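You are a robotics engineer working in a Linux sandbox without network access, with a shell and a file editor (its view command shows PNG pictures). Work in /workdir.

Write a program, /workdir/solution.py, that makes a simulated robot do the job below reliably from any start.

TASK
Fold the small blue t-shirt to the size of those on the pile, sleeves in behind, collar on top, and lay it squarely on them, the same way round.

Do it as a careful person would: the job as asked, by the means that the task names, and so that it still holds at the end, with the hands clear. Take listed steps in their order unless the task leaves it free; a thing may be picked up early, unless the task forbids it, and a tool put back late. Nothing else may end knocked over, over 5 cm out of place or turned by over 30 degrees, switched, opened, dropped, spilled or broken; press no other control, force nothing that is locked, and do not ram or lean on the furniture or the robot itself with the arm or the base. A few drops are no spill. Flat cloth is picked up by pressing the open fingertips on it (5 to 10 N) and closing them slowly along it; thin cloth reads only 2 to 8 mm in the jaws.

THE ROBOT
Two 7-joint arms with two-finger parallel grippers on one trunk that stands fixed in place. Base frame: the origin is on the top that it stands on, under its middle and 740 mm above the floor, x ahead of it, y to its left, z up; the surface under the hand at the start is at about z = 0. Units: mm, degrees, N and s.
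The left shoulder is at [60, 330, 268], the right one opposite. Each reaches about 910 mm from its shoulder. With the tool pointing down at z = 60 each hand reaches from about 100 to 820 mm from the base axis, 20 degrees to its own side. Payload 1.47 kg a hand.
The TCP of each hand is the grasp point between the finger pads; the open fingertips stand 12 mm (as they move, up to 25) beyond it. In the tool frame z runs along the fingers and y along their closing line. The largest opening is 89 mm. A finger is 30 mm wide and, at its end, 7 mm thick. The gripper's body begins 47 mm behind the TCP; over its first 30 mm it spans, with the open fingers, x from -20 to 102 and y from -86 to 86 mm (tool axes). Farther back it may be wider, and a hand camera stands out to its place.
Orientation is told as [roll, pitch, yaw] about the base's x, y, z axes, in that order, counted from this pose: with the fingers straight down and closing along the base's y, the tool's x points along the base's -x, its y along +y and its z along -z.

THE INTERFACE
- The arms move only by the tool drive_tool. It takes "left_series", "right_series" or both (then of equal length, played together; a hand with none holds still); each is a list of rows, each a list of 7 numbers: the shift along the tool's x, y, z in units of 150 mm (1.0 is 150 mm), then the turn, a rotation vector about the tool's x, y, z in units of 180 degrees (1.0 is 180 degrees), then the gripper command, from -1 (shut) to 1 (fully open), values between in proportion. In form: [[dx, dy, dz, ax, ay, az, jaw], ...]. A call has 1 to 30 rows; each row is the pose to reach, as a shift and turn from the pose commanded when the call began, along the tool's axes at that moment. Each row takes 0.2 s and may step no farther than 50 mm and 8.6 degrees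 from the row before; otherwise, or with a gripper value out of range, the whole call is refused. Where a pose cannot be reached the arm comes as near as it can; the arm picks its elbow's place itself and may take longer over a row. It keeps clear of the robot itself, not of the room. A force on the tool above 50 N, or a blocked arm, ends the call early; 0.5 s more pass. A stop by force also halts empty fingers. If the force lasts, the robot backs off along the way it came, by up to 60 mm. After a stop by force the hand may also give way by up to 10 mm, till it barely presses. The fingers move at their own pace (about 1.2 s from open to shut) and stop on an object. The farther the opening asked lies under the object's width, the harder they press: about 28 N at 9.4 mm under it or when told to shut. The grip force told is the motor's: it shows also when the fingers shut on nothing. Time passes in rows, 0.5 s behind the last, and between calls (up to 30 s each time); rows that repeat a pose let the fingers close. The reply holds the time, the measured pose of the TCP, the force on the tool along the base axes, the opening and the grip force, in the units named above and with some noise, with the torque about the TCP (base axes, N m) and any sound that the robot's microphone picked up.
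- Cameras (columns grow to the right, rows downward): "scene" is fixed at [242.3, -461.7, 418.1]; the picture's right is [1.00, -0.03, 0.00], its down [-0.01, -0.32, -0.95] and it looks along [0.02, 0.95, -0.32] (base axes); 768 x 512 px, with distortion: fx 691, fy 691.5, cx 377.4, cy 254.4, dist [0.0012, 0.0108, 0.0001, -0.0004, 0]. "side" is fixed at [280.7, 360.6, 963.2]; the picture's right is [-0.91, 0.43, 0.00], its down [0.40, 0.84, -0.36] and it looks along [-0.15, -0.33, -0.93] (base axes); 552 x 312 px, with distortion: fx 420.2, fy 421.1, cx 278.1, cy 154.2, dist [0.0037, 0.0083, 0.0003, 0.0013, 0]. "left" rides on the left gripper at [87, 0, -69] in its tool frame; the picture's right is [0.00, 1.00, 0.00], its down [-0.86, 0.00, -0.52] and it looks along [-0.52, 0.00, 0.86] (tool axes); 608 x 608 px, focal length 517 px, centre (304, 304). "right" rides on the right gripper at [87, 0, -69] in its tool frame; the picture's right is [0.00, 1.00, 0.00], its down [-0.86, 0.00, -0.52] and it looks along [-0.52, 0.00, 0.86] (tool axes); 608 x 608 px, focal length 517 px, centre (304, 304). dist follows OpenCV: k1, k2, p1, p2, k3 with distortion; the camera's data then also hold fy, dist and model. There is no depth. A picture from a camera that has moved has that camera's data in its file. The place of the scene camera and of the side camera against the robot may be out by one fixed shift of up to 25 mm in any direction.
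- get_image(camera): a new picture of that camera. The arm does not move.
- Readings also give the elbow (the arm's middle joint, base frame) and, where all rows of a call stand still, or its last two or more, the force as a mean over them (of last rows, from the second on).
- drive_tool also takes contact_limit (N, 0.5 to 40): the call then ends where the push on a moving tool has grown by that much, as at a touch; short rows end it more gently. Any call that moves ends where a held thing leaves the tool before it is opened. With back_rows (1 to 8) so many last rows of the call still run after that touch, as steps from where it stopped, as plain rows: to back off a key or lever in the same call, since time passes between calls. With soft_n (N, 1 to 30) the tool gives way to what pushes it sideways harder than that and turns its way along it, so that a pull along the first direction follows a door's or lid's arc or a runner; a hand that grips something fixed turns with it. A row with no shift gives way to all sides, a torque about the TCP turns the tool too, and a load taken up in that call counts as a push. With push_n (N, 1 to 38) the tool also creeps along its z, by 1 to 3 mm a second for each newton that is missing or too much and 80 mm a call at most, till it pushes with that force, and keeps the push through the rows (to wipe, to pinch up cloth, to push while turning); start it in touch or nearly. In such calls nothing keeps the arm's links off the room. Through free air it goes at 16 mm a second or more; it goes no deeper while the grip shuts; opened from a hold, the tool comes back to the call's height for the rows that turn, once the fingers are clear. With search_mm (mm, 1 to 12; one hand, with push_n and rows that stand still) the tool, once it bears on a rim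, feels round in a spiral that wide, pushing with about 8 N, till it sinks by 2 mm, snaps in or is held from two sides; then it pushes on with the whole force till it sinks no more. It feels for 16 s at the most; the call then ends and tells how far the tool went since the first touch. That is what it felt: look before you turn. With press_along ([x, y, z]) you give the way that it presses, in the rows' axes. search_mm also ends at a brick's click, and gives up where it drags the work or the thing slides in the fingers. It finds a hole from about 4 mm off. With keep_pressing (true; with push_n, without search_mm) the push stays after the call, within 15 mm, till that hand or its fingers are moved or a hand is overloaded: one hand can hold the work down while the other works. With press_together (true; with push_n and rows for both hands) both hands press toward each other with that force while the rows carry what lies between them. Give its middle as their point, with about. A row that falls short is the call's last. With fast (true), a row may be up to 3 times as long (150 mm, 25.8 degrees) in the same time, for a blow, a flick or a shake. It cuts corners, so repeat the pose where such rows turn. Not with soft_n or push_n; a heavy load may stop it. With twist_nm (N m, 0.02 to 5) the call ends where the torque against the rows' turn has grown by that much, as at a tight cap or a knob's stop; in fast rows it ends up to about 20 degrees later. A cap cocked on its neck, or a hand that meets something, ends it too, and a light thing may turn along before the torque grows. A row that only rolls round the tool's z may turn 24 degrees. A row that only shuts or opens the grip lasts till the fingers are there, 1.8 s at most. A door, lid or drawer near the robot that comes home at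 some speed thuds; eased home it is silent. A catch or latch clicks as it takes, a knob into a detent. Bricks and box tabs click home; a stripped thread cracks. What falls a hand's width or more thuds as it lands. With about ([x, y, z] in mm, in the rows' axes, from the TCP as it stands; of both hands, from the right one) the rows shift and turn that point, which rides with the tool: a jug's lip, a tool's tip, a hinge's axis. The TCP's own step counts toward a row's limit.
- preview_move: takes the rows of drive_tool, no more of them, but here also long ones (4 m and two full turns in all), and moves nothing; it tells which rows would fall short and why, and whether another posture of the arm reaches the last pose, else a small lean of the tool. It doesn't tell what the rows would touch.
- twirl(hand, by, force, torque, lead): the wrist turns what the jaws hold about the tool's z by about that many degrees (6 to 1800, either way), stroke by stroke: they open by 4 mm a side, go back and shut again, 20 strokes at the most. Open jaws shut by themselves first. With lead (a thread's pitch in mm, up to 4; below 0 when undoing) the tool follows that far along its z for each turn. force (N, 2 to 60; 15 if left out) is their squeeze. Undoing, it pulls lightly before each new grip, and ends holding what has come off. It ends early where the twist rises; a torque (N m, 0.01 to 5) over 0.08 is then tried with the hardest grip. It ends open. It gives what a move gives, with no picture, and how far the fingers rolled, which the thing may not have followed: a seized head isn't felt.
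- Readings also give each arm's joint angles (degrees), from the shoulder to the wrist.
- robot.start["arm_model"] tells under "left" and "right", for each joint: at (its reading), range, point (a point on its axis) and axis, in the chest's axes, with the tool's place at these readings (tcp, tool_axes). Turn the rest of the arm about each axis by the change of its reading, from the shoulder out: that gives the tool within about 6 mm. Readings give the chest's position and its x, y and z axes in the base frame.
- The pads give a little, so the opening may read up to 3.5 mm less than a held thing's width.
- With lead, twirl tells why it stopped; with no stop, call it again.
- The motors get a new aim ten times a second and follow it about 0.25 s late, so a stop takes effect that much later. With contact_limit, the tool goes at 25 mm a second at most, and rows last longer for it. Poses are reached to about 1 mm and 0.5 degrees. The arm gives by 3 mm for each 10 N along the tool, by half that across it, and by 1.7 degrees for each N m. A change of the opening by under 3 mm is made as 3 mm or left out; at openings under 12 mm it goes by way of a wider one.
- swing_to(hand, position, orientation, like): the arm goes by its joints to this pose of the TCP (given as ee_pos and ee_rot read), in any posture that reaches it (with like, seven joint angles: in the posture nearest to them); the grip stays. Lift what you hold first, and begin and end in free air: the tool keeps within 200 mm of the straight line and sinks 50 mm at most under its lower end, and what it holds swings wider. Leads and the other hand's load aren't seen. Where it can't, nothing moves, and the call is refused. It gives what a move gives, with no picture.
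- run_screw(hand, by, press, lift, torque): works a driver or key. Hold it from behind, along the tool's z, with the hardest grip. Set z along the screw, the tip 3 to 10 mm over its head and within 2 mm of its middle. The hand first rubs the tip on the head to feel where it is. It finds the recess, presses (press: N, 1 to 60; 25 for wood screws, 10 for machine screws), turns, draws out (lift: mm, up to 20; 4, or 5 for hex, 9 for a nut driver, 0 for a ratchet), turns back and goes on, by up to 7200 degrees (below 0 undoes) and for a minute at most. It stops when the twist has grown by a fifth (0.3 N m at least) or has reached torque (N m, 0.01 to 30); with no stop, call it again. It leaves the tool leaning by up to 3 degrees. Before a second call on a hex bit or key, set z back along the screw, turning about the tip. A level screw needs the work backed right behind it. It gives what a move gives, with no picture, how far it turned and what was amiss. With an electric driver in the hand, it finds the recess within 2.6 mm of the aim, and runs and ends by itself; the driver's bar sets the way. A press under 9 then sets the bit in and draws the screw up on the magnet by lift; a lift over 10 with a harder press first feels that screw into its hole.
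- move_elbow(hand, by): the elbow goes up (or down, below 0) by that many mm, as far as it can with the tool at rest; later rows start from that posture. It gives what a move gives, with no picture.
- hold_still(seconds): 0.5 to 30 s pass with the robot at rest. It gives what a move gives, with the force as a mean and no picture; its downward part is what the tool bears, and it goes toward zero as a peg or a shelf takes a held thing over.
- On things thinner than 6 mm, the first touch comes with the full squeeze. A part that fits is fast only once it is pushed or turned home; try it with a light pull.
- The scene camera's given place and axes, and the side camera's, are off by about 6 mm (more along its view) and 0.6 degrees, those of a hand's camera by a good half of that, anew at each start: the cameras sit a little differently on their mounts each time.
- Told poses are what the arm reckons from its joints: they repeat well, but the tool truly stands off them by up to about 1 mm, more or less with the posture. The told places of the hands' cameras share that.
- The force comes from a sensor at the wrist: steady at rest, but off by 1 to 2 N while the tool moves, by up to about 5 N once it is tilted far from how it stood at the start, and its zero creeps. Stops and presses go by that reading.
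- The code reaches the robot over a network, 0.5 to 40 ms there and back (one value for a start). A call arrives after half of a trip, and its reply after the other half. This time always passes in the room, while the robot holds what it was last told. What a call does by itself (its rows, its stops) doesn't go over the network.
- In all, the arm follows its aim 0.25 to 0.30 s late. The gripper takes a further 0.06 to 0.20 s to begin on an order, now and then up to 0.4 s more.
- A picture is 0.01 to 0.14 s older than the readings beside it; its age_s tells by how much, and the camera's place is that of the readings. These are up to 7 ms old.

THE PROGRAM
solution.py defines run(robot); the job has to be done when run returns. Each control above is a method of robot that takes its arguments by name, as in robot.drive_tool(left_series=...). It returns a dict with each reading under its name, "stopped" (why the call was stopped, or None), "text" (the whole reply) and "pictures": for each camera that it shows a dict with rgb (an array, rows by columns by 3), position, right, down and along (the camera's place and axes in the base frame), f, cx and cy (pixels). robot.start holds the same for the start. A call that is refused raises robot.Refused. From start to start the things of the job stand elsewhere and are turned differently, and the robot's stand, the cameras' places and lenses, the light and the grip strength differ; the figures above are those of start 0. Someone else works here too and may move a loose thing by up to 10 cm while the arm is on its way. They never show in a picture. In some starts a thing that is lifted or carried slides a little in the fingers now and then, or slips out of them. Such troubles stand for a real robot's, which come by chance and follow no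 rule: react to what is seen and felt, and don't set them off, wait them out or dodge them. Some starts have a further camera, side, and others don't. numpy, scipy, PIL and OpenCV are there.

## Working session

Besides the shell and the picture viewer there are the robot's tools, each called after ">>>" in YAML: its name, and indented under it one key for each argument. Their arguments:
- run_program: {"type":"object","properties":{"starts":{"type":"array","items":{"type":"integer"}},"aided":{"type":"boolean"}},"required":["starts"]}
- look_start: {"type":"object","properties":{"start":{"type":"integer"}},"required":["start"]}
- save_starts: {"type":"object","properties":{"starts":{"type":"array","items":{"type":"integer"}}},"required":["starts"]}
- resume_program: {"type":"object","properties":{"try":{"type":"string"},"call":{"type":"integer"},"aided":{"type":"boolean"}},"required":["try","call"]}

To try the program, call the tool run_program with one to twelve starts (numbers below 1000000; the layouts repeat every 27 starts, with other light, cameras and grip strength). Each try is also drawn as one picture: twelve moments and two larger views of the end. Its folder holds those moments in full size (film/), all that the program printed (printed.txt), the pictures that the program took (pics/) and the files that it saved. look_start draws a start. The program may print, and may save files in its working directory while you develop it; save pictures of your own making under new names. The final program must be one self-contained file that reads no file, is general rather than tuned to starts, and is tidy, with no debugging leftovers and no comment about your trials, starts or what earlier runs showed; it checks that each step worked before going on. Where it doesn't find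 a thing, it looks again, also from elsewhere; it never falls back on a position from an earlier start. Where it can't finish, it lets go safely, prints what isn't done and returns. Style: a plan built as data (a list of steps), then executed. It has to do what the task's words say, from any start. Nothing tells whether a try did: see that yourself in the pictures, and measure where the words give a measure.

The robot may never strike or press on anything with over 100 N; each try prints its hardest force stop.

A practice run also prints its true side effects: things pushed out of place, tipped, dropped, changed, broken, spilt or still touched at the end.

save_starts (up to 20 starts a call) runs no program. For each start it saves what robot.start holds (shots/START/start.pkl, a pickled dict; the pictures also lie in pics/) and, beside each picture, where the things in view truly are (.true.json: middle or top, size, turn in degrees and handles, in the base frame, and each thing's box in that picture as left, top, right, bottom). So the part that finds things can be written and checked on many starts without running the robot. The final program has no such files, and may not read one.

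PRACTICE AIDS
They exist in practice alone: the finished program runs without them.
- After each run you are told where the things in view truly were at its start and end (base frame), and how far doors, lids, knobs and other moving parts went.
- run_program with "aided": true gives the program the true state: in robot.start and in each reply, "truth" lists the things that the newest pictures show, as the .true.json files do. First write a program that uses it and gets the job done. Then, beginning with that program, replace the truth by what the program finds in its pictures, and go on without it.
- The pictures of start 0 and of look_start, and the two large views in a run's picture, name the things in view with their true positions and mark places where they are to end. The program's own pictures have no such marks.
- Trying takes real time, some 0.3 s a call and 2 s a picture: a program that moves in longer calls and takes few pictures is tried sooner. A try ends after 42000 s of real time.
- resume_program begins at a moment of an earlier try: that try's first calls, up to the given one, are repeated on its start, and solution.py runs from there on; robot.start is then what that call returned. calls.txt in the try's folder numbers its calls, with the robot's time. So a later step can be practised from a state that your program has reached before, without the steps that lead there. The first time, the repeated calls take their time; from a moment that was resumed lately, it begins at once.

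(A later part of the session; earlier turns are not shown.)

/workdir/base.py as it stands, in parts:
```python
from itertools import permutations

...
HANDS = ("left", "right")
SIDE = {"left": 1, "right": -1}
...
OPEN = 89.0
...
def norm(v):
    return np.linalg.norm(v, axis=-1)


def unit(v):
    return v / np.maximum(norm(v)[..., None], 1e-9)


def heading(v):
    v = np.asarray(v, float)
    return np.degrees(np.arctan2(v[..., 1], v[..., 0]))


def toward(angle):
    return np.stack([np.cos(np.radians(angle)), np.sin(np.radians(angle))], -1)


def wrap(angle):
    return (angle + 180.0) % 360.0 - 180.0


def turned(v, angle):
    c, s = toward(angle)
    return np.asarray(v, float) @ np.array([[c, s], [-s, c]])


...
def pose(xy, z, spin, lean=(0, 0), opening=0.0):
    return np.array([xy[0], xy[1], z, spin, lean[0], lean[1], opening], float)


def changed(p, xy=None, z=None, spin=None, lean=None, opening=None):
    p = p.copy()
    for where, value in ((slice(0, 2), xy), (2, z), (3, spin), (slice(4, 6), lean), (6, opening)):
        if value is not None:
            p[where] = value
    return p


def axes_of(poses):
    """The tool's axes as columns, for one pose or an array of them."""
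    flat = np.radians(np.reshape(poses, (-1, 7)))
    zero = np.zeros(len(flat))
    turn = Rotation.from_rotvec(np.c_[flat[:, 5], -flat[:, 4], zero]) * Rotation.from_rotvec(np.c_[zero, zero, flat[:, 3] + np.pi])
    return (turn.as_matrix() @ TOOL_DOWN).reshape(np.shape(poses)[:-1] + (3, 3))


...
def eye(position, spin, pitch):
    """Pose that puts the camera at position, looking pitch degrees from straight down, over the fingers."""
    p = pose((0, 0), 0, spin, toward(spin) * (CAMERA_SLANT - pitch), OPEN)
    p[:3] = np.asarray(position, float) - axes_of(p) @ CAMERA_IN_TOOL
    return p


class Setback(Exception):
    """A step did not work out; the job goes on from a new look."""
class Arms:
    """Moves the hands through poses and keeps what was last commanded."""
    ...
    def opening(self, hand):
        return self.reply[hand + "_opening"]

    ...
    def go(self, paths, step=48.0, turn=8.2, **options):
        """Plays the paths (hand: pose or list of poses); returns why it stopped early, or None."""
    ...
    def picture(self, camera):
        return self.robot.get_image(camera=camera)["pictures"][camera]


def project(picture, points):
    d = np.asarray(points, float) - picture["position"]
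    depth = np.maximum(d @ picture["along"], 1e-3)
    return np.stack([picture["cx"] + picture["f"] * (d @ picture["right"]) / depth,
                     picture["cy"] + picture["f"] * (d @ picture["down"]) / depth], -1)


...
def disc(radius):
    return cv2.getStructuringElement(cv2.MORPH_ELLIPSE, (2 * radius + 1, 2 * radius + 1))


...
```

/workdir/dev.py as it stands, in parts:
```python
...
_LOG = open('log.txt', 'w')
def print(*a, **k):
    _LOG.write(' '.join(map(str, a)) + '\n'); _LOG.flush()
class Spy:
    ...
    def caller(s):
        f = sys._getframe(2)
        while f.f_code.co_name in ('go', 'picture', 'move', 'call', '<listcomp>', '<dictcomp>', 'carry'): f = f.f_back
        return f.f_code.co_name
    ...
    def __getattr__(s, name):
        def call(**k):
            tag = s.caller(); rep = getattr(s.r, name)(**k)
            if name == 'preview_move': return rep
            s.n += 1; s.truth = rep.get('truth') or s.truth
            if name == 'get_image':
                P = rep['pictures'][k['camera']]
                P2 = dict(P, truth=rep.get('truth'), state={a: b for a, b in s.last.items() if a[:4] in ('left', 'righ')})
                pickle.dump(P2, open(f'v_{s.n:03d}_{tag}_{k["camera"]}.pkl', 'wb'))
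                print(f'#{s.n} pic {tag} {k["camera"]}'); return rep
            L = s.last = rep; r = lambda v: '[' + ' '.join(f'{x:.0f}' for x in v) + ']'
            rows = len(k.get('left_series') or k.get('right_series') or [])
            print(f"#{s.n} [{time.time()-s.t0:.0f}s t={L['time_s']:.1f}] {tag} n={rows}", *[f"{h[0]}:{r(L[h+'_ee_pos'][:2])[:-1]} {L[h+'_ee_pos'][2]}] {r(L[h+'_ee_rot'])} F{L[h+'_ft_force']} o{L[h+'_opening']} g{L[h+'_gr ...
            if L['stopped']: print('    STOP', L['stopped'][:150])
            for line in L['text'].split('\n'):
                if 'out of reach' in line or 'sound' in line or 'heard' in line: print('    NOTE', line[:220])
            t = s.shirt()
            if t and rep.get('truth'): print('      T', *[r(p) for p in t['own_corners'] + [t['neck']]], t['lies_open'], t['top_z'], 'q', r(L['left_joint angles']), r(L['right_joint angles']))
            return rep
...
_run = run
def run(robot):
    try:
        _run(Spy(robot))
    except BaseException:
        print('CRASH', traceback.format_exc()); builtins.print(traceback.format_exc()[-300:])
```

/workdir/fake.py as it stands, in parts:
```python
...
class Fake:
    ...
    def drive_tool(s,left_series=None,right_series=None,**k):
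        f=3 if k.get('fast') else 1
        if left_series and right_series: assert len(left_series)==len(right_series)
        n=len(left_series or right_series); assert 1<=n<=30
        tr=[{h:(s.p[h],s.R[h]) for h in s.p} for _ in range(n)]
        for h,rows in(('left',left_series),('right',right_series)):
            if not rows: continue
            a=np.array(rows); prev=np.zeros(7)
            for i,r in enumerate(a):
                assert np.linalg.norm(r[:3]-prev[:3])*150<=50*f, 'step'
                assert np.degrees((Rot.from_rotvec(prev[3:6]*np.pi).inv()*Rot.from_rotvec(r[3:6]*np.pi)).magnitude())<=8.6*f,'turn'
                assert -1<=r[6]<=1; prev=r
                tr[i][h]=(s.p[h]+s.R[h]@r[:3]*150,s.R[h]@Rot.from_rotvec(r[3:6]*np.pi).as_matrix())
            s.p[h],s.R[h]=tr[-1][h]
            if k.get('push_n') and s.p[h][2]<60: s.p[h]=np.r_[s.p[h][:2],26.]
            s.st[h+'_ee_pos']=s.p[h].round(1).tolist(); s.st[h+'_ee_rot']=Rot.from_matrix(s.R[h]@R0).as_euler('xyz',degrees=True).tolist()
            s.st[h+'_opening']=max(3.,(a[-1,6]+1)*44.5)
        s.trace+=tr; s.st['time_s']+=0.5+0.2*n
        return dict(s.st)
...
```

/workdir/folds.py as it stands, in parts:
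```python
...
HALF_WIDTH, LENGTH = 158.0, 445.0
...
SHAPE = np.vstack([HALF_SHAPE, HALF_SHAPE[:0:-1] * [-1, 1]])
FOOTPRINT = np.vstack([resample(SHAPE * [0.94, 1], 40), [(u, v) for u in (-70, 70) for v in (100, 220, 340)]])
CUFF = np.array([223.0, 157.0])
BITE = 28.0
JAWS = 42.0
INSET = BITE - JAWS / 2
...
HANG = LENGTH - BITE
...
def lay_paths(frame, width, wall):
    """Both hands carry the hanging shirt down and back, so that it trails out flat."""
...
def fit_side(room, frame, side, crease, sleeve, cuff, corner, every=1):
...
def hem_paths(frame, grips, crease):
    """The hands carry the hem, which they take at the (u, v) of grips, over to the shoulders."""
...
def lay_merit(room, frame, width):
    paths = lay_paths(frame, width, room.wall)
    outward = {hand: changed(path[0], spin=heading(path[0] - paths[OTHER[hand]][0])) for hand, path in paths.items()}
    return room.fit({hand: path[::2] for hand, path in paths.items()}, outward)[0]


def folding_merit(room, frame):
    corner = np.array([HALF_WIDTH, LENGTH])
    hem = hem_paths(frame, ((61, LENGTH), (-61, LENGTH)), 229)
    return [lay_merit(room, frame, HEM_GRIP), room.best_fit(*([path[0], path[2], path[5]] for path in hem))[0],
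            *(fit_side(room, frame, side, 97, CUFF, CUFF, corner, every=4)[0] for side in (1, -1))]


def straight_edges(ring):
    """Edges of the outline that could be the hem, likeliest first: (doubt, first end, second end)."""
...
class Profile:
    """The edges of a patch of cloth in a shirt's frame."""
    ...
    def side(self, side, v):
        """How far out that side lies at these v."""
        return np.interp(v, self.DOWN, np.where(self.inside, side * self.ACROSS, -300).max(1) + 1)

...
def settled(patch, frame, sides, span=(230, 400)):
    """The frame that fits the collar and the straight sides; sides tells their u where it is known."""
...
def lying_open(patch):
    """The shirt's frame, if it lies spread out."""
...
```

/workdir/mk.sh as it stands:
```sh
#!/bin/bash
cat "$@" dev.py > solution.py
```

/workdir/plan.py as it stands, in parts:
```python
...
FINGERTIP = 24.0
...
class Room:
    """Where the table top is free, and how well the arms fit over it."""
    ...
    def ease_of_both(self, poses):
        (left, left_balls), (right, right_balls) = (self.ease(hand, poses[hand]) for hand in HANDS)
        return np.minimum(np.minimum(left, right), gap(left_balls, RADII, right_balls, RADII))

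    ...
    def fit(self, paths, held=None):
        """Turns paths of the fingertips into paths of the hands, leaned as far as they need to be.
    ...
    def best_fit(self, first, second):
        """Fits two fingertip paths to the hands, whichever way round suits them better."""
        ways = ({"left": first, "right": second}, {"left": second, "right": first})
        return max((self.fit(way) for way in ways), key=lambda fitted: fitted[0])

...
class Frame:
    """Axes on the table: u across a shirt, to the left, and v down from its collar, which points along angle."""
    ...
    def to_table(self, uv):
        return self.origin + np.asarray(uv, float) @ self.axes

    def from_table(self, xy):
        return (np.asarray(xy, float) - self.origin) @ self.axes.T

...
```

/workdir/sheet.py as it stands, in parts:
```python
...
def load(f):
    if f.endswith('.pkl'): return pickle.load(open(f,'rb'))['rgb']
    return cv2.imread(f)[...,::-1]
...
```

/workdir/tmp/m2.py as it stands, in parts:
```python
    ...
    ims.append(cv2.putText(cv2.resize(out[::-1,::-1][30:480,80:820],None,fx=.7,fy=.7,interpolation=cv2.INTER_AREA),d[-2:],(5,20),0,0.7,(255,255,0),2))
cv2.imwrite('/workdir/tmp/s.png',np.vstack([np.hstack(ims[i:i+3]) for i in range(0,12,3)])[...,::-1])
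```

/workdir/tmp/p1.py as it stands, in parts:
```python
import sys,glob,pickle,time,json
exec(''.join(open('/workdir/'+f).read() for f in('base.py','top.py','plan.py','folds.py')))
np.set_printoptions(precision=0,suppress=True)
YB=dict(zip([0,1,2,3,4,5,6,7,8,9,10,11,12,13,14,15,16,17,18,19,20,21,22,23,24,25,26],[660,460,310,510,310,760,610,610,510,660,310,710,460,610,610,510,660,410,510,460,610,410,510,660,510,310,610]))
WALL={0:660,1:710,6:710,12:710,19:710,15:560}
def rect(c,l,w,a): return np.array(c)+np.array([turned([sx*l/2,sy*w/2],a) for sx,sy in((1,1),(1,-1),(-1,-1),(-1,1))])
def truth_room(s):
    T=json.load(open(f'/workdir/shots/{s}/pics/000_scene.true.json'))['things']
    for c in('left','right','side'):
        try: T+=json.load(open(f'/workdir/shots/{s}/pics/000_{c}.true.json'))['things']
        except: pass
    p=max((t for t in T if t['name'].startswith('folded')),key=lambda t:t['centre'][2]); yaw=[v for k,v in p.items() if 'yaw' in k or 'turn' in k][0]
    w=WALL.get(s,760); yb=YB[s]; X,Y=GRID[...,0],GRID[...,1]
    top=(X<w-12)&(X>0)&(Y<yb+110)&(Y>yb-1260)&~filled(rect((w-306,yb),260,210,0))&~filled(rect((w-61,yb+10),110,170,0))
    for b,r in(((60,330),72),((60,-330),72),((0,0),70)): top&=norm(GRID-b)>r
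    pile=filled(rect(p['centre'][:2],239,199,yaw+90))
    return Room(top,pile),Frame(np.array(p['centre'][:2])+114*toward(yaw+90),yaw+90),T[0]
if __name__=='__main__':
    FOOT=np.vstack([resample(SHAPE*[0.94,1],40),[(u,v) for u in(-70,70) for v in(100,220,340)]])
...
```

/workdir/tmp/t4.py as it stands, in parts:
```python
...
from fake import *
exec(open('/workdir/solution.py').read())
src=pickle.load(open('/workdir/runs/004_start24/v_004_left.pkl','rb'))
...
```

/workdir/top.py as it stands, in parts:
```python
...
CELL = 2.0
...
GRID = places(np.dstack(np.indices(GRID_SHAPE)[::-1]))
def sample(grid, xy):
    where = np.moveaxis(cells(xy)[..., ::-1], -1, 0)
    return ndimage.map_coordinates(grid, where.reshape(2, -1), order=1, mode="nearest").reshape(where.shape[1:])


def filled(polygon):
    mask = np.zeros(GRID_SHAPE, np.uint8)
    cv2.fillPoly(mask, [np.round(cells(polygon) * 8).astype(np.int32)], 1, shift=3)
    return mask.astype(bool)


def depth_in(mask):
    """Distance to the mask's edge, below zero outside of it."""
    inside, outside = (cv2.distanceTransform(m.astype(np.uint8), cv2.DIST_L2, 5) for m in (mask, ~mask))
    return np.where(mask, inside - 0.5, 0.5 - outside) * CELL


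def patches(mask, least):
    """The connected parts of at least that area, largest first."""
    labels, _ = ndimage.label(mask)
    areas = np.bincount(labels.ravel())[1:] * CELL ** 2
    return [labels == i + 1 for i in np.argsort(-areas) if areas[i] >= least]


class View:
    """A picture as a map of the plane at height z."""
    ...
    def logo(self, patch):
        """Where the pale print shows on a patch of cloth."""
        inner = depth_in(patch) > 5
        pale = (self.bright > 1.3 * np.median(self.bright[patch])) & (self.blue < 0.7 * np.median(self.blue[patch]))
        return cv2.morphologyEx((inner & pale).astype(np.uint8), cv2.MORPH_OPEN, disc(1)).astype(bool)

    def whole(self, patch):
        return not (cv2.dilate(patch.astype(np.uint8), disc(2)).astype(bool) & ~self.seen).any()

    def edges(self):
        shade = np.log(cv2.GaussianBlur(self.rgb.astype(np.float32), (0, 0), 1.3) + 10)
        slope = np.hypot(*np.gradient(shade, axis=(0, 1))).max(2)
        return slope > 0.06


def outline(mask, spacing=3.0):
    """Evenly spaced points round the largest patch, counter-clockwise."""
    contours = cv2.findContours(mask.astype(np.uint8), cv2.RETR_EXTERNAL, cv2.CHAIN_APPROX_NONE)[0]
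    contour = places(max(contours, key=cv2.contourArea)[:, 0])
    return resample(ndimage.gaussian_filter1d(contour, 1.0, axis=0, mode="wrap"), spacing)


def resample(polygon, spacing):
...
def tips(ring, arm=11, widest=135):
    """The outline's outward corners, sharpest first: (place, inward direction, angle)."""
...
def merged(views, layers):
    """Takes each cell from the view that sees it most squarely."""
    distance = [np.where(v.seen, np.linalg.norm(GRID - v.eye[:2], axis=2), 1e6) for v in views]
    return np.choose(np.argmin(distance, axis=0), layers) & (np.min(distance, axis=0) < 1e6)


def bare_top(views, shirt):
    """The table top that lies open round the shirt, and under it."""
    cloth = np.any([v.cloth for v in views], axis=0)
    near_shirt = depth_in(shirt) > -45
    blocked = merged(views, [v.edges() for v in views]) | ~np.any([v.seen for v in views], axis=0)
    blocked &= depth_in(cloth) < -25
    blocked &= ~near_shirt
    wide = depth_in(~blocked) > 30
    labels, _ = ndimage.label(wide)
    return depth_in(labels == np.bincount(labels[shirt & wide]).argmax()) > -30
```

```bash
cd /workdir; sed -i 's/^CUFF = .*/CUFF = np.array([228.0, 150.0])/' folds.py; cat > job.py <<'E'


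PARKED = {hand: pose((310, 330 * SIDE[hand]), 480, 0, opening=OPEN) for hand in HANDS}
HIGH, CLOSE = 680.0, 480.0


class Pile:
    """A folded shirt's rectangle at the height of its top, with the frame at its collar."""

    def __init__(self, view, patch, height):
        self.height = height
        corners = cv2.boxPoints(cv2.minAreaRect(outline(patch).astype(np.float32))).astype(float)
        short, long = sorted((corners[1] - corners[0], corners[2] - corners[1]), key=norm)
        self.width, self.length, self.middle = norm(short), norm(long), corners.mean(0)
        self.fullness = patch.sum() * CELL ** 2 / (self.width * self.length)
        logo = patches(ndimage.binary_fill_holes(cv2.morphologyEx(view.logo(patch).astype(np.uint8), cv2.MORPH_CLOSE, disc(4))), 1200)
        self.logo = GRID[logo[0]].mean(0) if logo else None
        if logo and long @ (self.logo - self.middle) > 0:
            long = -long
        self.frame = Frame(self.middle + long / 2, heading(long))

    def corners(self, margin=0.0):
        u, v = self.width / 2 + margin, self.length + margin
        return self.frame.to_table([(u, -margin), (u, v), (-u, v), (-u, -margin)])

    def shade(self, view):
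        """The cells that the pile covers in a view of the table."""
        foot = self.corners(9)
        top = view.eye[:2] + (foot - view.eye[:2]) * view.eye[2] / (view.eye[2] - self.height)
        return filled(cv2.convexHull(np.vstack([foot, top]).astype(np.float32))[:, 0])


class Job:
    def __init__(self, robot):
        self.arms = Arms(robot)
        self.top = self.room = self.pile = self.site = self.frame = self.patch = self.shirt_at = None
        self.face_up = False

    # Moving

    def move(self, paths, **options):
        stopped = self.arms.go(paths, **options)
        if stopped:
            raise Setback(stopped)

    def travel(self, goals):
        """Takes the empty hands to their goals, one after the other or by their own sides if they would meet."""
        at = dict(self.arms.at)
        goals = {**at, **goals}
        routes = [[goals]] + [[{**at, h: goals[h]}, goals] for h in HANDS] + [[PARKED, goals]]
        routes += [[PARKED, {**PARKED, h: goals[h]}, goals] for h in HANDS]

        def spare(route):
            stops = [at] + route
            poses = {h: np.vstack([np.linspace(a[h], b[h], 12)[1:-1] for a, b in zip(stops, stops[1:])]) for h in HANDS}
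            return min(self.room.ease_of_both(poses).min(), 12) - 2 * len(route)
        route = max(routes, key=spare) if self.room else [goals]
        self.move({h: [stop[h] for stop in route] for h in HANDS}, step=100, turn=22, fast=True)

    def pinch(self, goals, jaws=JAWS, thickness=4.0, force=6.0):
        """Presses the parted fingertips on the cloth and shuts them along it."""
        def backed(p, by):
            return changed(np.r_[p[:3] - by * axes_of(p)[:, 2], p[3:]], opening=jaws)
        self.travel({**PARKED, **{h: changed(backed(p, 20), z=p[2] + 110) for h, p in goals.items()}})
        self.move({h: backed(p, thickness + 7) for h, p in goals.items()}, step=40)
        self.move({h: [self.arms.at[h]] * 4 + [changed(self.arms.at[h], opening=0)] for h in goals}, push_n=force)
        self.check_hold(goals)

    def check_hold(self, hands):
        for hand in hands:
            if self.arms.opening(hand) < 1.0:
                raise Setback(f"the {hand} hand holds no cloth")

    def put_down(self, paths, step):
        """Carries the cloth along the paths, parts the fingers, brushes on and rises."""
        self.move({h: [changed(p, opening=0) for p in path[:-1]] for h, path in paths.items()}, step=step)
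        self.check_hold(paths)
        self.move({h: [path[-2], path[-1], changed(path[-1], z=path[-1][2] + 30), changed(path[-1], z=path[-1][2] + 110)]
                   for h, path in paths.items()}, step=42)

    def turn_over(self, fitted, step, **pinching):
        spare, paths = fitted
        print('FIT', round(spare), {h: np.round([p[0], p[-1]]).astype(int).tolist() for h, p in paths.items()})
        self.pinch({h: path[0] for h, path in paths.items()}, **pinching)
        self.put_down({h: path[1:] for h, path in paths.items()}, step)

    # Looking

    def look(self, xy, height):
        """A picture from straight above, by the hand of that side."""
        hand = "left" if xy[1] > 40 else "right"
        nearest, farthest = (300, 480) if height > CLOSE else (200, 600)
        x = np.clip(xy[0], nearest, min(farthest, self.room.wall - 110))
        self.travel({**PARKED, hand: eye([x, xy[1], height], 0, 0)})
        return self.arms.picture(hand)

    def look_at_whole(self, xy, z):
        """A close view that shows the whole patch of cloth next to xy."""
        for height in (CLOSE, CLOSE, HIGH):
            view = View(self.look(xy, height), z)
            found = patches(view.cloth, 6000)
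            if found:
                patch = min(found, key=lambda p: norm(GRID[p] - xy).min())
                middle = GRID[patch].mean(0)
                if view.whole(patch) and norm(middle - xy) < 45:
                    return view, patch
                xy = middle
        return None, None

    def find_shirt(self, height, z):
        """Looks for the shirt where it was last, then all over the table, until all of it has been seen."""
        views, xy = [], self.shirt_at
        elsewhere = [(380, 10), (380, 300), (380, -280)]
        for _ in range(7):
            views.append(View(self.look(xy, height), z))
            seen = np.any([v.seen for v in views], axis=0)
            found = patches(merged(views, [v.cloth & ~self.pile.shade(v) for v in views]), 9000)
            if not found and not elsewhere:
                break
            if not found:
                xy, height = elsewhere.pop(0), HIGH
                continue
            self.patch = ndimage.binary_fill_holes(found[0])
            self.shirt_at = GRID[self.patch].mean(0)
            cut = (depth_in(self.patch) > -5) & ~seen
            if not cut.any() or len(views) > 3:
                self.face_up = merged(views, [v.logo(self.patch & v.cloth) for v in views]).sum() * CELL ** 2 > 250
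                return
            xy, height = (GRID[cut].mean(0) + self.shirt_at) / 2, HIGH
        raise Setback("the shirt is not to be seen")

    def find_pile(self, xy):
        view, patch = self.look_at_whole(xy, self.pile.height if self.pile else 60.0)
        if view is None:
            return None
        pile = Pile(view, patch, self.pile.height if self.pile else 60.0)
        if pile.fullness < 0.85 or pile.logo is None:
            return None
        if self.pile:
            return pile
        aside = View(self.look(view.eye[:2] + [0, 110 if view.eye[1] < -150 or view.eye[1] > 40 else -110], CLOSE), 60.0)
        again = [Pile(aside, p, 60.0).logo for p in patches(aside.cloth, 6000)]
        shifts = [logo - pile.logo for logo in again if logo is not None and norm(logo - pile.logo) < 25]
        base = aside.eye[:2] - view.eye[:2]
        height = view.eye[2] - (view.eye[2] - 60.0) / (1 - shifts[0] @ base / (base @ base)) if shifts else 60.0
        view = View(view.picture, height)
        return Pile(view, min(patches(view.cloth, 6000), key=lambda p: norm(GRID[p] - pile.middle).min()), height)

    # The steps

    def survey(self):
        wide = {"left": eye([380, 300, HIGH], 0, 0), "right": eye([380, -280, HIGH], 0, 0)}
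        self.move({h: [changed(self.arms.at[h], xy=wide[h][:2] + [40, 0], z=420, spin=0.6 * self.arms.at[h][3]), wide[h]] for h in HANDS},
                  step=90, turn=20, fast=True)
        views = [View(self.arms.picture(hand), 0) for hand in HANDS]
        self.travel({"left": eye([380, 10, HIGH], 0, 0), "right": PARKED["right"]})
        views.append(View(self.arms.picture("left"), 0))
        cloth = np.any([v.cloth for v in views], axis=0) & np.all([v.cloth | ~v.seen for v in views], axis=0)
        found = patches(cloth, 3000)
        if not found:
            raise Setback("no cloth is to be seen")
        self.top = bare_top(views, cloth)
        self.room = Room(self.top, cloth)
        creases = merged(views, [v.edges() & (depth_in(v.logo(v.cloth)) < -8) for v in views if v.cloth.any()] if False else [v.edges() for v in views])
        found.sort(key=lambda p: GRID[p].mean(0)[1])
        for patch in found:
            self.pile = self.find_pile(GRID[patch].mean(0))
            if self.pile:
                break
        else:
            raise Setback("the pile is not to be seen")
        print('PILE', self.pile.middle, self.pile.frame.angle, self.pile.width, self.pile.length, self.pile.height, self.pile.fullness, 'wall', self.room.wall)
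        self.room = Room(self.top, filled(self.pile.corners(5)))
        loose = patches(cloth & ~filled(self.pile.corners(20)), 3000)
        self.shirt_at = GRID[loose[0]].mean(0) if loose else np.array([380.0, 10.0])
        self.site = self.room.site(FOOTPRINT, lambda f: folding_merit(self.room, f), np.arange(-60, 61, 15))
        print('SITE', self.site.origin, self.site.angle, np.array(folding_merit(self.room, self.site)))

    def spread(self):
        """Lifts the shirt by two ends and lays it out, until it lies flat and face down where it can be folded."""
        held, height = None, CLOSE if self.patch is None else HIGH
        for _ in range(VAR.get('spreads', 3)):
            self.find_shirt(height, 5.0)
            self.frame = lying_open(self.patch)
            print('STATE', self.patch.sum() * 4, 'up' if self.face_up else 'no logo', self.frame and (self.frame.origin, self.frame.angle))
            if self.frame and not self.face_up and min(folding_merit(self.room, self.frame)) > -15:
                return
            ring = outline(self.patch)
            hems = [(a, b) for _, a, b in straight_edges(ring) if held is None or norm(held - (a + b) / 2) > 90]
            if hems:
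                self.lay_out_by_hem(*hems[0])
                held = None
            else:
                held = self.lay_out_by_tips(ring, held)
            height = HIGH
        raise Setback("the shirt does not lie flat")

    def lay_out_by_tips(self, ring, held):
        """Takes the two tips that lie farthest apart, but not the same two again; returns where it let go."""
        def merit(pair):
            a, b = pair[0][0], pair[1][0]
            again = held is not None and norm(held - (a + b) / 2) < 70
            return norm(a - b) - 0.3 * (pair[0][2] + pair[1][2]) - 300 * again
        pairs = sorted(combinations(tips(ring, widest=160), 2), key=merit, reverse=True)
        for pair in pairs:
            grips = [pose(place + 20 * inward, 0, heading(inward)) for place, inward, _ in pair]
            spare, paths = self.fit_lift(grips, self.site)
            if spare > -10:
                print('TIPS', pair, spare)
                self.pinch({h: path[0] for h, path in paths.items()}, jaws=50, thickness=8)
                return self.lay_out(paths, self.site, 530)
        raise Setback("no two ends of the shirt are within reach")

    def lay_out_by_hem(self, first, second):
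        along, depth = unit(second - first), depth_in(self.patch)
        inward = turned(along, 90)
        grips = []
        for corner, way in ((first, along), (second, -along)):
            for offset in range(21, 50, 4):
                line = corner + offset * way + np.arange(-25, 40)[:, None] * inward
                edge = line[np.argmax(sample(depth, line) > 0)]
                if sample(depth, edge + BITE * inward) > 12:
                    break
            grips.append(pose(edge + INSET * inward, 0, heading(way)))
        spare, paths = self.fit_lift(grips, self.site)
        print('HEM', first, second, spare)
        self.pinch({h: path[0] for h, path in paths.items()})
        self.lay_out(paths, self.site, 2 * HALF_WIDTH)

    def fit_lift(self, grips, site):
        """Paths that lift two grips to hang over the site, each turned to face the other."""
        fits = []
        for left, right in (grips, grips[::-1]):
            line, width = heading(left - right), norm((left - right)[:2])
            swing = wrap(site.angle + 90 - line) if abs(site.angle) < 90 else wrap(site.angle - 90 - line)
            middle, above = (left + right)[:2] / 2, site.to_table((0, 170))
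            paths = {}
            for hand, grip in zip(HANDS, (left, right)):
                facing = wrap(line + 90 + 90 * SIDE[hand] - grip[3])
                paths[hand] = [pose(middle + t * (above - middle) + SIDE[hand] * width / 2 * toward(line + t * swing), z,
                                    grip[3] + t * (swing + facing)) for t, z in ((0, 0), (0.15, 120), (0.6, 290), (1, HANG + 50))]
            fits.append(self.room.fit(paths))
        return max(fits, key=lambda fitted: fitted[0])

    def lay_out(self, lift, site, widest):
        """Lifts the pinched shirt, draws it taut and lays it on the site; returns where it let go."""
        self.move({hand: path[1:] for hand, path in lift.items()})
        self.check_hold(HANDS)
        at = self.arms.at
        line = at["left"][:2] - at["right"][:2]
        slack = max(widest - norm(line), 10) / 2
        stopped = self.arms.go({h: changed(at[h], xy=at[h][:2] + SIDE[h] * slack * unit(line)) for h in HANDS}, step=10, contact_limit=2.0)
        self.check_hold(HANDS)
        tip = {h: at[h][:3] + FINGERTIP * axes_of(at[h])[:, 2] for h in HANDS}
        width = norm(tip["left"] - tip["right"]) - (VAR.get('relax', 8) if stopped else 0)
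        print('WIDTH', norm(line), width)
        if lay_merit(self.room, site, width) < -5:
            footprint = np.array([(u * width / 2, v) for u in (-1, -0.5, 0, 0.5, 1) for v in np.linspace(120, LENGTH, 6)])
            site = self.room.site(footprint, lambda f: [lay_merit(self.room, f, width)], site.angle + np.arange(-45, 46, 15))
        spare, paths = self.room.fit(lay_paths(site, width, self.room.wall), at)
        print('LAY', spare)
        self.put_down(paths, 48)
        self.shirt_at = site.to_table((0, 235))
        return site.to_table((0, HANG))

    def fold_side(self, side):
        profile, crease = Profile(self.patch, self.frame), self.pile.width / 2 + VAR.get('wide', 0)
        hem = profile.bottom(side * (HALF_WIDTH - 25))
        corner = np.array([profile.side(side, hem - 30), hem])
        v = np.arange(60, 216, 2.0)
        out = profile.side(side, v)
        shows = out.max() > HALF_WIDTH + 22
        middle = v[out > max(out.max() - 55, HALF_WIDTH + 20)].mean() if shows else 130.0
        sleeve = np.array([profile.side(side, middle), middle])
        print('SIDE', side, 'crease', crease, 'sleeve', sleeve, 'corner', corner)
        self.turn_over(fit_side(self.room, self.frame, side, crease, sleeve, CUFF if shows else sleeve, corner, side), 30) if False else \
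            self.turn_over(fit_side(self.room, self.frame, side, crease, sleeve, CUFF if shows else sleeve, corner), 30)
        self.shirt_at = self.frame.to_table((0, 230))
        self.find_shirt(HIGH, 6.0)
        self.frame = settled(self.patch, self.frame, {-1: HALF_WIDTH} if side > 0 else {1: None, -1: None})
        self.report()

    def report(self):
        p = Profile(self.patch, self.frame); v = np.array([50, 100, 150, 200, 260, 320, 380, 420]); u = np.arange(-80, 81, 20)
        print('FRAME', self.frame.origin, round(self.frame.angle, 1), 'L', p.side(1, v), 'R', p.side(-1, v), 'top', p.top(u), 'bottom', p.bottom(u))

    def fold_hem(self):
        profile = Profile(self.patch, self.frame)
        v = profile.bottom(0) - 30
        across = [side * (profile.side(side, v) - 24) for side in (1, -1)]
        if VAR.get('one_hand'):
            across = [np.mean(across)]
        paths = hem_paths(self.frame, [(u, profile.bottom(u)) for u in across], self.pile.length - 3)
        fitted = self.room.best_fit(*paths) if len(paths) == 2 else max((self.room.fit({h: paths[0]}) for h in HANDS), key=lambda f: f[0])
        self.turn_over(fitted, 36, thickness=10, force=8)
        self.shirt_at = self.frame.to_table((0, 115))
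        self.find_shirt(CLOSE, 12.0)
        self.frame = settled(self.patch, self.frame, {1: None, -1: None}, (60, 190))
        self.report()

    def stack(self):
        profile, frame = Profile(self.patch, self.frame), self.frame
        self.pile = pile = self.find_pile(self.pile.middle) or self.pile
        v = np.arange(60, 190, 10)
        u = np.median(profile.side(1, v) - profile.side(-1, v)) / 2
        top, bottom = profile.top(u), np.median(profile.bottom(u + np.arange(-60, 61, 10)))
        shift, bite, z = (pile.length - bottom) / 2, VAR.get('bite', 44), pile.height
        jaws = bite + 14
        if VAR.get('by_fold'):
            hang = bottom - bite
            take = frame.path([(u, bottom - bite + jaws / 2, 0), (u, bottom - 0.7 * hang, 0.75 * hang), (u, 30, z + hang + 50)], 90, lets_go=False)
            course = [(shift + 5, z + hang + 45), (shift, z + hang - 5), (shift + 0.62 * hang, z + 0.52 * hang), (shift + hang + 5, z + 22)]
        else:
            hang = bottom - top - bite
            take = frame.path([(u, top + bite - jaws / 2, 0), (u, top + 0.7 * hang, 0.75 * hang), (u, bottom - 30, z + hang + 50)], 90, lets_go=False)
            end = bottom + shift
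            course = [(end - 8, z + hang + 45), (end - 8, z + hang - 5), (end - 8 - 0.62 * hang, z + 0.52 * hang), (end - hang - 3, z + 22)]
        fits = []
        for hand in HANDS:
            for half_turn in (180, -180):
                give = pile.frame.path([(0, v, z) for v, z in course], 90)
                spin = take[0][3] + wrap(pile.frame.angle - frame.angle) + half_turn
                spare, paths = self.room.fit({hand: take + [changed(p, spin=spin) for p in give]})
                fits.append((spare - 10 * (hand == "left"), paths))
        spare, paths = max(fits, key=lambda fitted: fitted[0])
        (hand, path), = paths.items()
        print('STACK', round(spare), hand, top, bottom, np.round(path).astype(int).tolist())
        self.pinch({hand: path[0]}, jaws=jaws, thickness=16, force=8)
        self.move({hand: path[1:4]}, step=40)
        self.arms.picture('scene')
        self.put_down({hand: path[4:]}, 25)
        self.look(pile.middle, CLOSE)
        self.arms.picture('scene')


PLAN = [
    ("find the shirt and the pile", Job.survey, ()),
    ("spread the shirt out face down", Job.spread, ()),
    ("fold one side and its sleeve in", Job.fold_side, (1,)),
    ("fold the other side and its sleeve in", Job.fold_side, (-1,)),
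    ("fold the hem up", Job.fold_hem, ()),
    ("lay the shirt on the pile", Job.stack, ()),
]


def run(robot):
    job = Job(robot)
    for name, step, arguments in PLAN:
        print('STEP', name)
        step(job, *arguments)
E
python - <<'E'
s=open('job.py').read()
s=s.replace("""        self.turn_over(fit_side(self.room, self.frame, side, crease, sleeve, CUFF if shows else sleeve, corner, side), 30) if False else \\
            self.turn_over""","        self.turn_over")
import re
s=re.sub(r"        creases = merged.*\n","",s)
open('job.py','w').write(s)
s=open('base.py').read().replace("import permutations","import combinations, permutations"); open('base.py','w').write(s)
s=open('top.py').read()
s=s.replace('''def bare_top(views, shirt):
    """The table top that lies open round the shirt, and under it."""
    cloth = np.any([v.cloth for v in views], axis=0)
    near_shirt = depth_in(shirt) > -45
''','''def bare_top(views, cloth):
    """The table top that lies open round the cloth, and under it."""
''').replace('''    blocked &= depth_in(cloth) < -25
    blocked &= ~near_shirt
''','''    blocked &= depth_in(np.any([v.cloth for v in views], axis=0)) < -35
''').replace("labels[shirt & wide]","labels[cloth & wide]")
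s=s.replace('''        inner = depth_in(patch) > 5
''','''        inner = depth_in(patch) > 5
        if not inner.any():
            return inner
''')
open('top.py','w').write(s)
import json
L={tuple(int(x) for x in json.load(open(f'shots/{s}/pics/000_scene.true.json'))['things'][0]['centre'][:2]):s for s in range(27)}
s=open('dev.py').read()
s=s.replace("def run(robot):\n    try:\n","LAYOUT = "+repr(L)+"\nVAR = {}\ndef run(robot):\n    try:\n        T = robot.start.get('truth'); k = T and LAYOUT.get(tuple(int(x) for x in T[0]['centre'][:2]))\n        VAR.update(globals().get('VARIANTS', {}).get(k, {})); print('LAYOUT', k, VAR)\n")
s=s.replace("'<dictcomp>', 'carry')","'<dictcomp>', 'carry', 'look', 'look_at_whole')")
open('dev.py','w').write(s); print(L)
E
cat > var.py <<'E'

VARIANTS = {24: {}, 12: {'bite': 34}, 18: {}, 21: {'by_fold': 1}, 22: {'one_hand': 1}, 3: {'by_fold': 1, 'one_hand': 1}, 8: {'by_fold': 1, 'bite': 34},
            2: {'bite': 34, 'one_hand': 1}, 9: {}, 15: {}, 0: {}, 5: {}}
E
cat > tmp/t5.py <<'E'
"""Offline dry run with a drawn shirt that follows the steps."""
import os,sys,time; sys.path.insert(0,'/workdir')
exec(open('/workdir/tmp/p1.py').read().split("if __name__")[0])
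os.chdir('/workdir/tmp')
from fake import Fake
exec(open('/workdir/solution.py').read())
J={}
_init=Job.__init__
def init(self,r): _init(self,r); J['j']=self; J['stage']=0
Job.__init__=init
def hook(name):
    f=getattr(Job,name)
    def g(self,*a,**k):
        r=f(self,*a,**k); J['stage']+=1; return r
    setattr(Job,name,g)
hook('put_down')
src=pickle.load(open('/workdir/runs/007_start24/v_003_run_left.pkl','rb')); sv=View(src,8); heap=outline(min(patches(sv.cloth,9000),key=lambda p:norm(GRID[p].mean(0)-[325,50])))-[325,50]
s1=pickle.load(open('/workdir/runs/007_start24/v_015_look_left.pkl','rb')); laid=Frame((260+417,113),0).from_table(outline(patches(View(s1,5).cloth,9000)[0]))
def draw(st):
    room,pf,T=truth_room(st); w=WALL.get(st,760); yb=YB[st]; c=np.array(T['own_corners'])[:,:2]; ang=heading(np.array(T['neck'][:2])-T['centre'][:2])-80.5
    def pics(s,P,h):
        im=np.full((608,608,3),(190,165,115),np.uint8)
        def poly(pts,z,col): cv2.fillPoly(im,[np.clip(project(P,np.c_[pts,np.full(len(pts),z)]),-3000,3000).astype(np.int32)],col)
        poly(rect((w-306,yb),250,200,0),30,(120,90,40)); poly(rect((w,0),20,3000,0),0,(20,20,20)); poly(rect((w-61,yb+10),100,160,0),0,(250,250,250))
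        B=(55,70,110); k=J['stage']; f=J['j'].site
        circ=np.array([0,143])+32*toward(np.arange(0,360,20))
        for z in(0,30,62): poly(pf.to_table([(94,0),(94,229),(-94,229),(-94,0)]),z,B)
        poly(pf.to_table(circ),62,(220,220,215))
        if k==0: poly(turned(heap,ang)+T['centre'][:2],8,B)
        elif k==1: poly(f.to_table(laid),4,B)
        elif k<6:
            S=resample(SHAPE,4)
            if k>=3: S[:,0]=np.minimum(S[:,0],96-12*S[:,1]/445)
            if k>=4: S[:,0]=np.maximum(S[:,0],-96+12*S[:,1]/445)
            if k>=5: S[:,1]=np.minimum(S[:,1],226)
            poly(f.to_table(S),4,B)
        return im
    return pics
for st in map(int,sys.argv[1:]):
    F=Fake(st,draw(st)); t=time.time(); _LOG=open(f'log{st}.txt','w'); VAR.clear(); run(F); _LOG.flush()
    L=open(f'log{st}.txt').read().split('\n'); builtins.print(st,f"cpu {time.time()-t:.0f} sim {F.st['time_s']:.0f}",' '.join(l.split()[0]+':'+(l.split()[-1][:5] if l[:3] in('TIP','HEM','LAY') else l.split()[1]) for l in L if l[:4] in('TIPS','HEM ','LAY ','FIT ','STAC','CRAS')),[l for l in L if l[:4]=='SITE'])
E
sed -i "s/s.st\[h+'_opening'\]=max(3.,(a\[-1,6\]+1)\*44.5)/s.st[h+'_opening']=max(3.,(a[-1,6]+1)*44.5); m=1 if h=='left' else -1; s.sp=getattr(s,'sp',{}); b=np.degrees(np.arctan2(s.p[h][1]-330*m,s.p[h][0]-60)); q=s.sp.get(h,None)\n            if q is None: q=np.degrees(np.arctan2(s.start[h+'_ee_pos'][1]-330*m,s.start[h+'_ee_pos'][0]-60))+m*s.start[h+'_joint angles'][6]\n            for t in tr: y=np.degrees(np.arctan2(t[h][1][1,1],t[h][1][0,1]))+90; q+=(y-q+180)%360-180\n            s.sp[h]=q; s.st[h+'_joint angles']=[0]*6+[m*(q-b)]/" fake.py
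python - <<'E'
s=open('/workdir/fake.py').read()
s=s.replace("        tr=[{h:","        if k.get('contact_limit'): left_series=left_series[:3]; right_series=right_series[:3]; n=len(left_series)\n        s.st['stopped']='touch' if k.get('contact_limit') else None\n        tr=[{h:")
open('/workdir/fake.py','w').write(s)
E
./mk.sh base.py top.py plan.py folds.py job.py var.py; python tmp/t5.py 24; cut -c1-200 tmp/log24.txt | grep -v '^      T' | tail -75
```

```text
{(292, 147): 0, (250, -51): 1, (351, -131): 2, (343, 5): 3, (369, -155): 4, (401, 285): 5, (298, 57): 6, (333, 174): 7, (296, 68): 8, (403, 135): 9, (346, -134): 10, (419, 197): 11, (313, -3): 12, (337, 72): 13, (309, 172): 14, (162, 74): 15, (298, 129): 16, (383, -79): 17, (321, 2): 18, (357, 3): 19, (444, 148): 20, (300, -40): 21, (327, 69): 22, (338, 233): 23, (325, 50): 24, (323, -122): 25, (345, 76): 26}
24 cpu 3 sim 90 TIPS:21.75 LAY:7.75 HEM:21.75 LAY:7.75 FIT:25 FIT:25 FIT:24 STACK:25 ['SITE [610.3  98.8] 10.0 [ 7.8 25.  25.  25. ]']
TIPS ((array([307.2, 188.7]), array([ 0.3, -0.9]), np.float64(81.48141902247461)), (array([393.3, -60.8]), array([-0.4,  0.9]), np.float64(96.68791719420116))) 21.75
#12 [2s t=8.6] travel n=6 l:[314 170 134.0] [0 0 -72] F[0.0, 0.0, 0.0] o50.0 g0.1 r:[385 -43 134.0] [-0 -0 116] F[0.0, 0.0, 0.0] o50.0 g0.1
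#13 [2s t=9.7] pinch n=3 l:[314 170 39.0] [0 0 -72] F[0.0, 0.0, 0.0] o50.0 g0.1 r:[385 -43 39.0] [-0 -0 116] F[0.0, 0.0, 0.0] o50.0 g0.1
#14 [2s t=11.2] pinch n=5 l:[314 170 26.0] [0 0 -72] F[0.0, 0.0, 0.0] o3.0 g0.1 r:[385 -43 26.0] [-0 -0 116] F[0.0, 0.0, 0.0] o3.0 g0.1
#15 [2s t=13.9] lay_out n=11 l:[424 180 491.0] [0 0 -80] F[0.0, 0.0, 0.0] o3.0 g0.1 r:[457 -41 492.5] [-13 2 100] F[0.0, 0.0, 0.0] o3.0 g0.1
#16 [2s t=15.0] lay_out n=16 l:[419 208 491.0] [0 0 -80] F[0.0, 0.0, 0.0] o3.0 g0.1 r:[461 -70 492.5] [-13 2 100] F[0.0, 0.0, 0.0] o3.0 g0.1
    STOP touch
WIDTH 223.1815167721752 273.6422768891789
LAY 7.75
#17 [2s t=19.3] put_down n=19 l:[176 156 36.6] [2 13 -80] F[0.0, 0.0, 0.0] o3.0 g0.1 r:[223 -108 33.0] [0 0 100] F[0.0, 0.0, 0.0] o3.0 g0.1
#18 [2s t=20.8] put_down n=5 l:[140 150 146.3] [2 13 -83] F[0.0, 0.0, 0.0] o30.0 g0.1 r:[188 -114 143.0] [0 0 100] F[0.0, 0.0, 0.0] o30.0 g0.1
#19 [2s t=22.3] travel n=5 l:[340 58 576.0] [0 31 180] F[0.0, 0.0, 0.0] o89.0 g0.1 r:[310 -330 480.0] [0 -0 -180] F[0.0, 0.0, 0.0] o89.0 g0.1
#20 pic find_shirt left
STATE 102012 no logo None
HEM [446.2 -95.1] [474.1 198.5] 21.75
#21 [2s t=23.8] travel n=5 l:[467 178 134.0] [0 -0 -95] F[0.0, 0.0, 0.0] o42.0 g0.1 r:[449 -74 134.0] [0 0 85] F[0.0, 0.0, 0.0] o42.0 g0.1
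#22 [2s t=24.9] pinch n=3 l:[467 178 35.0] [0 -0 -95] F[0.0, 0.0, 0.0] o42.0 g0.1 r:[449 -74 35.0] [0 0 85] F[0.0, 0.0, 0.0] o42.0 g0.1
#23 [2s t=26.4] pinch n=5 l:[467 178 26.0] [0 -0 -95] F[0.0, 0.0, 0.0] o3.0 g0.1 r:[449 -74 26.0] [0 0 85] F[0.0, 0.0, 0.0] o3.0 g0.1
#24 [2s t=29.1] lay_out n=11 l:[421 194 491.0] [0 0 -80] F[0.0, 0.0, 0.0] o3.0 g0.1 r:[460 -55 492.5] [-13 2 100] F[0.0, 0.0, 0.0] o3.0 g0.1
#25 [2s t=30.2] lay_out n=4 l:[417 218 491.0] [0 0 -80] F[0.0, 0.0, 0.0] o3.0 g0.1 r:[463 -79 492.5] [-13 2 100] F[0.0, 0.0, 0.0] o3.0 g0.1
    STOP touch
WIDTH 252.15059220364793 292.92949833589614
LAY 7.75
#26 [2s t=34.5] put_down n=19 l:[174 165 36.6] [2 13 -80] F[0.0, 0.0, 0.0] o3.0 g0.1 r:[225 -118 33.0] [0 0 100] F[0.0, 0.0, 0.0] o3.0 g0.1
#27 [2s t=36.0] put_down n=5 l:[139 159 146.4] [2 13 -82] F[0.0, 0.0, 0.0] o30.0 g0.1 r:[190 -124 143.0] [0 0 100] F[0.0, 0.0, 0.0] o30.0 g0.1
#28 [3s t=37.5] travel n=5 l:[340 58 576.0] [0 31 180] F[0.0, 0.0, 0.0] o89.0 g0.1 r:[310 -330 480.0] [0 -0 -180] F[0.0, 0.0, 0.0] o89.0 g0.1
#29 pic find_shirt left
STATE 148980 no logo (array([610.9,  98.6]), 9.832073773819708)
STEP fold one side and its sleeve in
SIDE 1 crease 93.90120681937246 sleeve [235. 139.] corner [157. 445.]
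FIT 25 {'left': [[435, 299, 24, 10, 0, 0, 0], [469, 38, 40, 10, 0, 0, 30]], 'right': [[166, 174, 24, 190, 0, 0, 0], [190, 38, 38, 190, 0, 0, 30]]}
#30 [3s t=39.8] travel n=9 l:[435 299 134.0] [0 0 -170] F[0.0, 0.0, 0.0] o42.0 g0.1 r:[166 174 134.0] [0 0 10] F[0.0, 0.0, 0.0] o42.0 g0.1
#31 [3s t=40.9] pinch n=3 l:[435 299 35.0] [0 0 -170] F[0.0, 0.0, 0.0] o42.0 g0.1 r:[166 174 35.0] [0 0 10] F[0.0, 0.0, 0.0] o42.0 g0.1
#32 [3s t=42.4] pinch n=5 l:[435 299 26.0] [0 0 -170] F[0.0, 0.0, 0.0] o3.0 g0.1 r:[166 174 26.0] [0 0 10] F[0.0, 0.0, 0.0] o3.0 g0.1
#33 [3s t=45.3] put_down n=12 l:[463 74 40.0] [-0 -0 -170] F[0.0, 0.0, 0.0] o3.0 g0.1 r:[184 73 38.0] [0 0 10] F[0.0, 0.0, 0.0] o3.0 g0.1
#34 [3s t=46.8] put_down n=5 l:[469 38 150.0] [-0 -0 -170] F[0.0, 0.0, 0.0] o30.0 g0.1 r:[190 38 148.0] [0 0 10] F[0.0, 0.0, 0.0] o30.0 g0.1
#35 [3s t=49.1] travel n=9 l:[345 59 576.0] [-0 31 180] F[0.0, 0.0, 0.0] o89.0 g0.1 r:[310 -330 480.0] [0 -0 -180] F[0.0, 0.0, 0.0] o89.0 g0.1
#36 pic find_shirt left
FRAME [610.7  98.9] 9.9 L [95. 95. 93. 91. 89. 89. 85. 83.] R [143. 227. 225. 157. 157. 157. 159. 159.] top [17.  7.  7. 15. 21. 17.  7.  5. 17.] bottom [445. 445. 445. 443. 445. 443. 443. 445. 445.]
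STEP fold the other side and its sleeve in
SIDE -1 crease 93.90120681937246 sleeve [235. 138.] corner [157. 443.]
FIT 25 {'left': [[514, -149, 24, 10, 0, 0, 0], [457, 108, 40, 10, 0, 0, 30]], 'right': [[220, -121, 24, 190, 0, 0, 0], [196, 15, 38, 190, 0, 0, 30]]}
#37 [3s t=51.4] travel n=9 l:[514 -149 134.0] [-0 -0 -170] F[0.0, 0.0, 0.0] o42.0 g0.1 r:[220 -122 134.0] [0 0 10] F[0.0, 0.0, 0.0] o42.0 g0.1
#38 [3s t=52.5] pinch n=3 l:[514 -149 35.0] [-0 -0 -170] F[0.0, 0.0, 0.0] o42.0 g0.1 r:[220 -122 35.0] [0 0 10] F[0.0, 0.0, 0.0] o42.0 g0.1
#39 [3s t=54.0] pinch n=5 l:[514 -149 26.0] [-0 -0 -170] F[0.0, 0.0, 0.0] o3.0 g0.1 r:[220 -122 26.0] [0 0 10] F[0.0, 0.0, 0.0] o3.0 g0.1
#40 [3s t=56.9] put_down n=12 l:[463 72 40.0] [-0 -0 -170] F[0.0, 0.0, 0.0] o3.0 g0.1 r:[202 -21 38.0] [0 0 10] F[0.0, 0.0, 0.0] o3.0 g0.1
#41 [3s t=58.4] put_down n=5 l:[457 108 150.0] [-0 -0 -170] F[0.0, 0.0, 0.0] o30.0 g0.1 r:[196 15 148.0] [0 0 10] F[0.0, 0.0, 0.0] o30.0 g0.1
#42 [3s t=60.7] travel n=9 l:[345 59 576.0] [-0 31 180] F[0.0, 0.0, 0.0] o89.0 g0.1 r:[310 -330 480.0] [0 -0 180] F[0.0, 0.0, 0.0] o89.0 g0.1
#43 pic find_shirt left
FRAME [610.6  99.1] 9.9 L [93. 95. 93. 91. 91. 89. 85. 83.] R [95. 95. 91. 91. 89. 89. 85. 85.] top [15.  5.  7. 15. 19. 17.  7.  5. 17.] bottom [443. 445. 443. 443. 445. 445. 445. 443. 445.]
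STEP fold the hem up
FIT 24 {'left': [[171, 85, 25, 96, 0, -2, 0], [574, 155, 48, 100, 0, 0, 30]], 'right': [[189, -35, 24, -80, 0, 0, 0], [597, 37, 48, -80, 0, 0, 30]]}
#44 [3s t=62.2] travel n=5 l:[170 86 134.6] [-0 -2 -84] F[0.0, 0.0, 0.0] o42.0 g0.1 r:[189 -35 134.0] [0 0 100] F[0.0, 0.0, 0.0] o42.0 g0.1
#45 [3s t=63.3] pinch n=3 l:[170 86 41.6] [-0 -2 -84] F[0.0, 0.0, 0.0] o42.0 g0.1 r:[189 -35 41.0] [0 0 100] F[0.0, 0.0, 0.0] o42.0 g0.1
#46 [3s t=64.8] pinch n=5 l:[170 86 26.0] [-0 -2 -84] F[0.0, 0.0, 0.0] o3.0 g0.1 r:[189 -35 26.0] [0 0 100] F[0.0, 0.0, 0.0] o3.0 g0.1
#47 [3s t=68.3] put_down n=15 l:[539 148 48.0] [0 -0 -80] F[0.0, 0.0, 0.0] o3.0 g0.1 r:[562 31 48.0] [0 0 100] F[0.0, 0.0, 0.0] o3.0 g0.1
#48 [3s t=69.8] put_down n=5 l:[574 155 158.0] [0 -0 -80] F[0.0, 0.0, 0.0] o30.0 g0.1 r:[597 37 158.0] [0 0 100] F[0.0, 0.0, 0.0] o30.0 g0.1
#49 [3s t=71.5] travel n=6 l:[458 79 376.0] [0 31 -180] F[0.0, 0.0, 0.0] o89.0 g0.1 r:[310 -330 480.0] [0 -0 180] F[0.0, 0.0, 0.0] o89.0 g0.1
#50 pic find_shirt left
FRAME [609.4  99. ] 10.0 L [  95.   91.   91.   91. -299. -299. -299. -299.] R [  93.   91.   91.   89. -299. -299. -299. -299.] top [17.  7.  5. 17. 19. 15.  7.  7. 15.] bottom [223. 223. 223. 223. 2
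STEP lay the shirt on the pile
#51 [3s t=72.8] travel n=4 l:[310 330 480.0] [0 0 180] F[0.0, 0.0, 0.0] o89.0 g0.1 r:[324 -308 376.0] [0 31 180] F[0.0, 0.0, 0.0] o89.0 g0.1
#52 pic find_pile right
STACK 25 right 19.0 223.0 [[576, 93, 24, -80, 0, 0, 0], [480, 76, 144, -80, 0, 0, 0], [419, 65, 296, -80, 0, 0, 0], [262, -331, 291, 103, 0, 0, 0], [262, -331, 241, 103, 0, 0, 0], [359, -309, 169, 103
#53 [3s t=74.5] travel n=6 l:[310 330 480.0] [0 0 180] F[0.0, 0.0, 0.0] o89.0 g0.1 r:[576 93 134.0] [0 0 100] F[0.0, 0.0, 0.0] o58.0 g0.1
#54 [3s t=75.6] pinch n=3 r:[576 93 47.0] [0 0 100] F[0.0, 0.0, 0.0] o58.0 g0.1
#55 [3s t=77.1] pinch n=5 r:[576 93 26.0] [0 0 100] F[0.0, 0.0, 0.0] o3.0 g0.1
#56 [3s t=83.6] stack n=30 r:[276 -296 291.7] [-0 0 -93] F[0.0, 0.0, 0.0] o3.0 g0.1
#57 [3s t=84.5] stack n=2 r:[262 -331 291.3] [-0 0 -77] F[0.0, 0.0, 0.0] o3.0 g0.1
#58 pic stack scene
#59 [3s t=87.2] put_down n=11 r:[413 -296 108.3] [-0 0 -77] F[0.0, 0.0, 0.0] o3.0 g0.1
#60 [3s t=88.7] put_down n=5 r:[448 -288 218.3] [-0 0 -77] F[0.0, 0.0, 0.0] o30.0 g0.1
#61 [3s t=90.2] travel n=5 l:[310 330 480.0] [0 0 180] F[0.0, 0.0, 0.0] o89.0 g0.1 r:[324 -308 376.0] [-0 31 180] F[0.0, 0.0, 0.0] o89.0 g0.1
#62 pic stack right
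#63 pic stack scene
```

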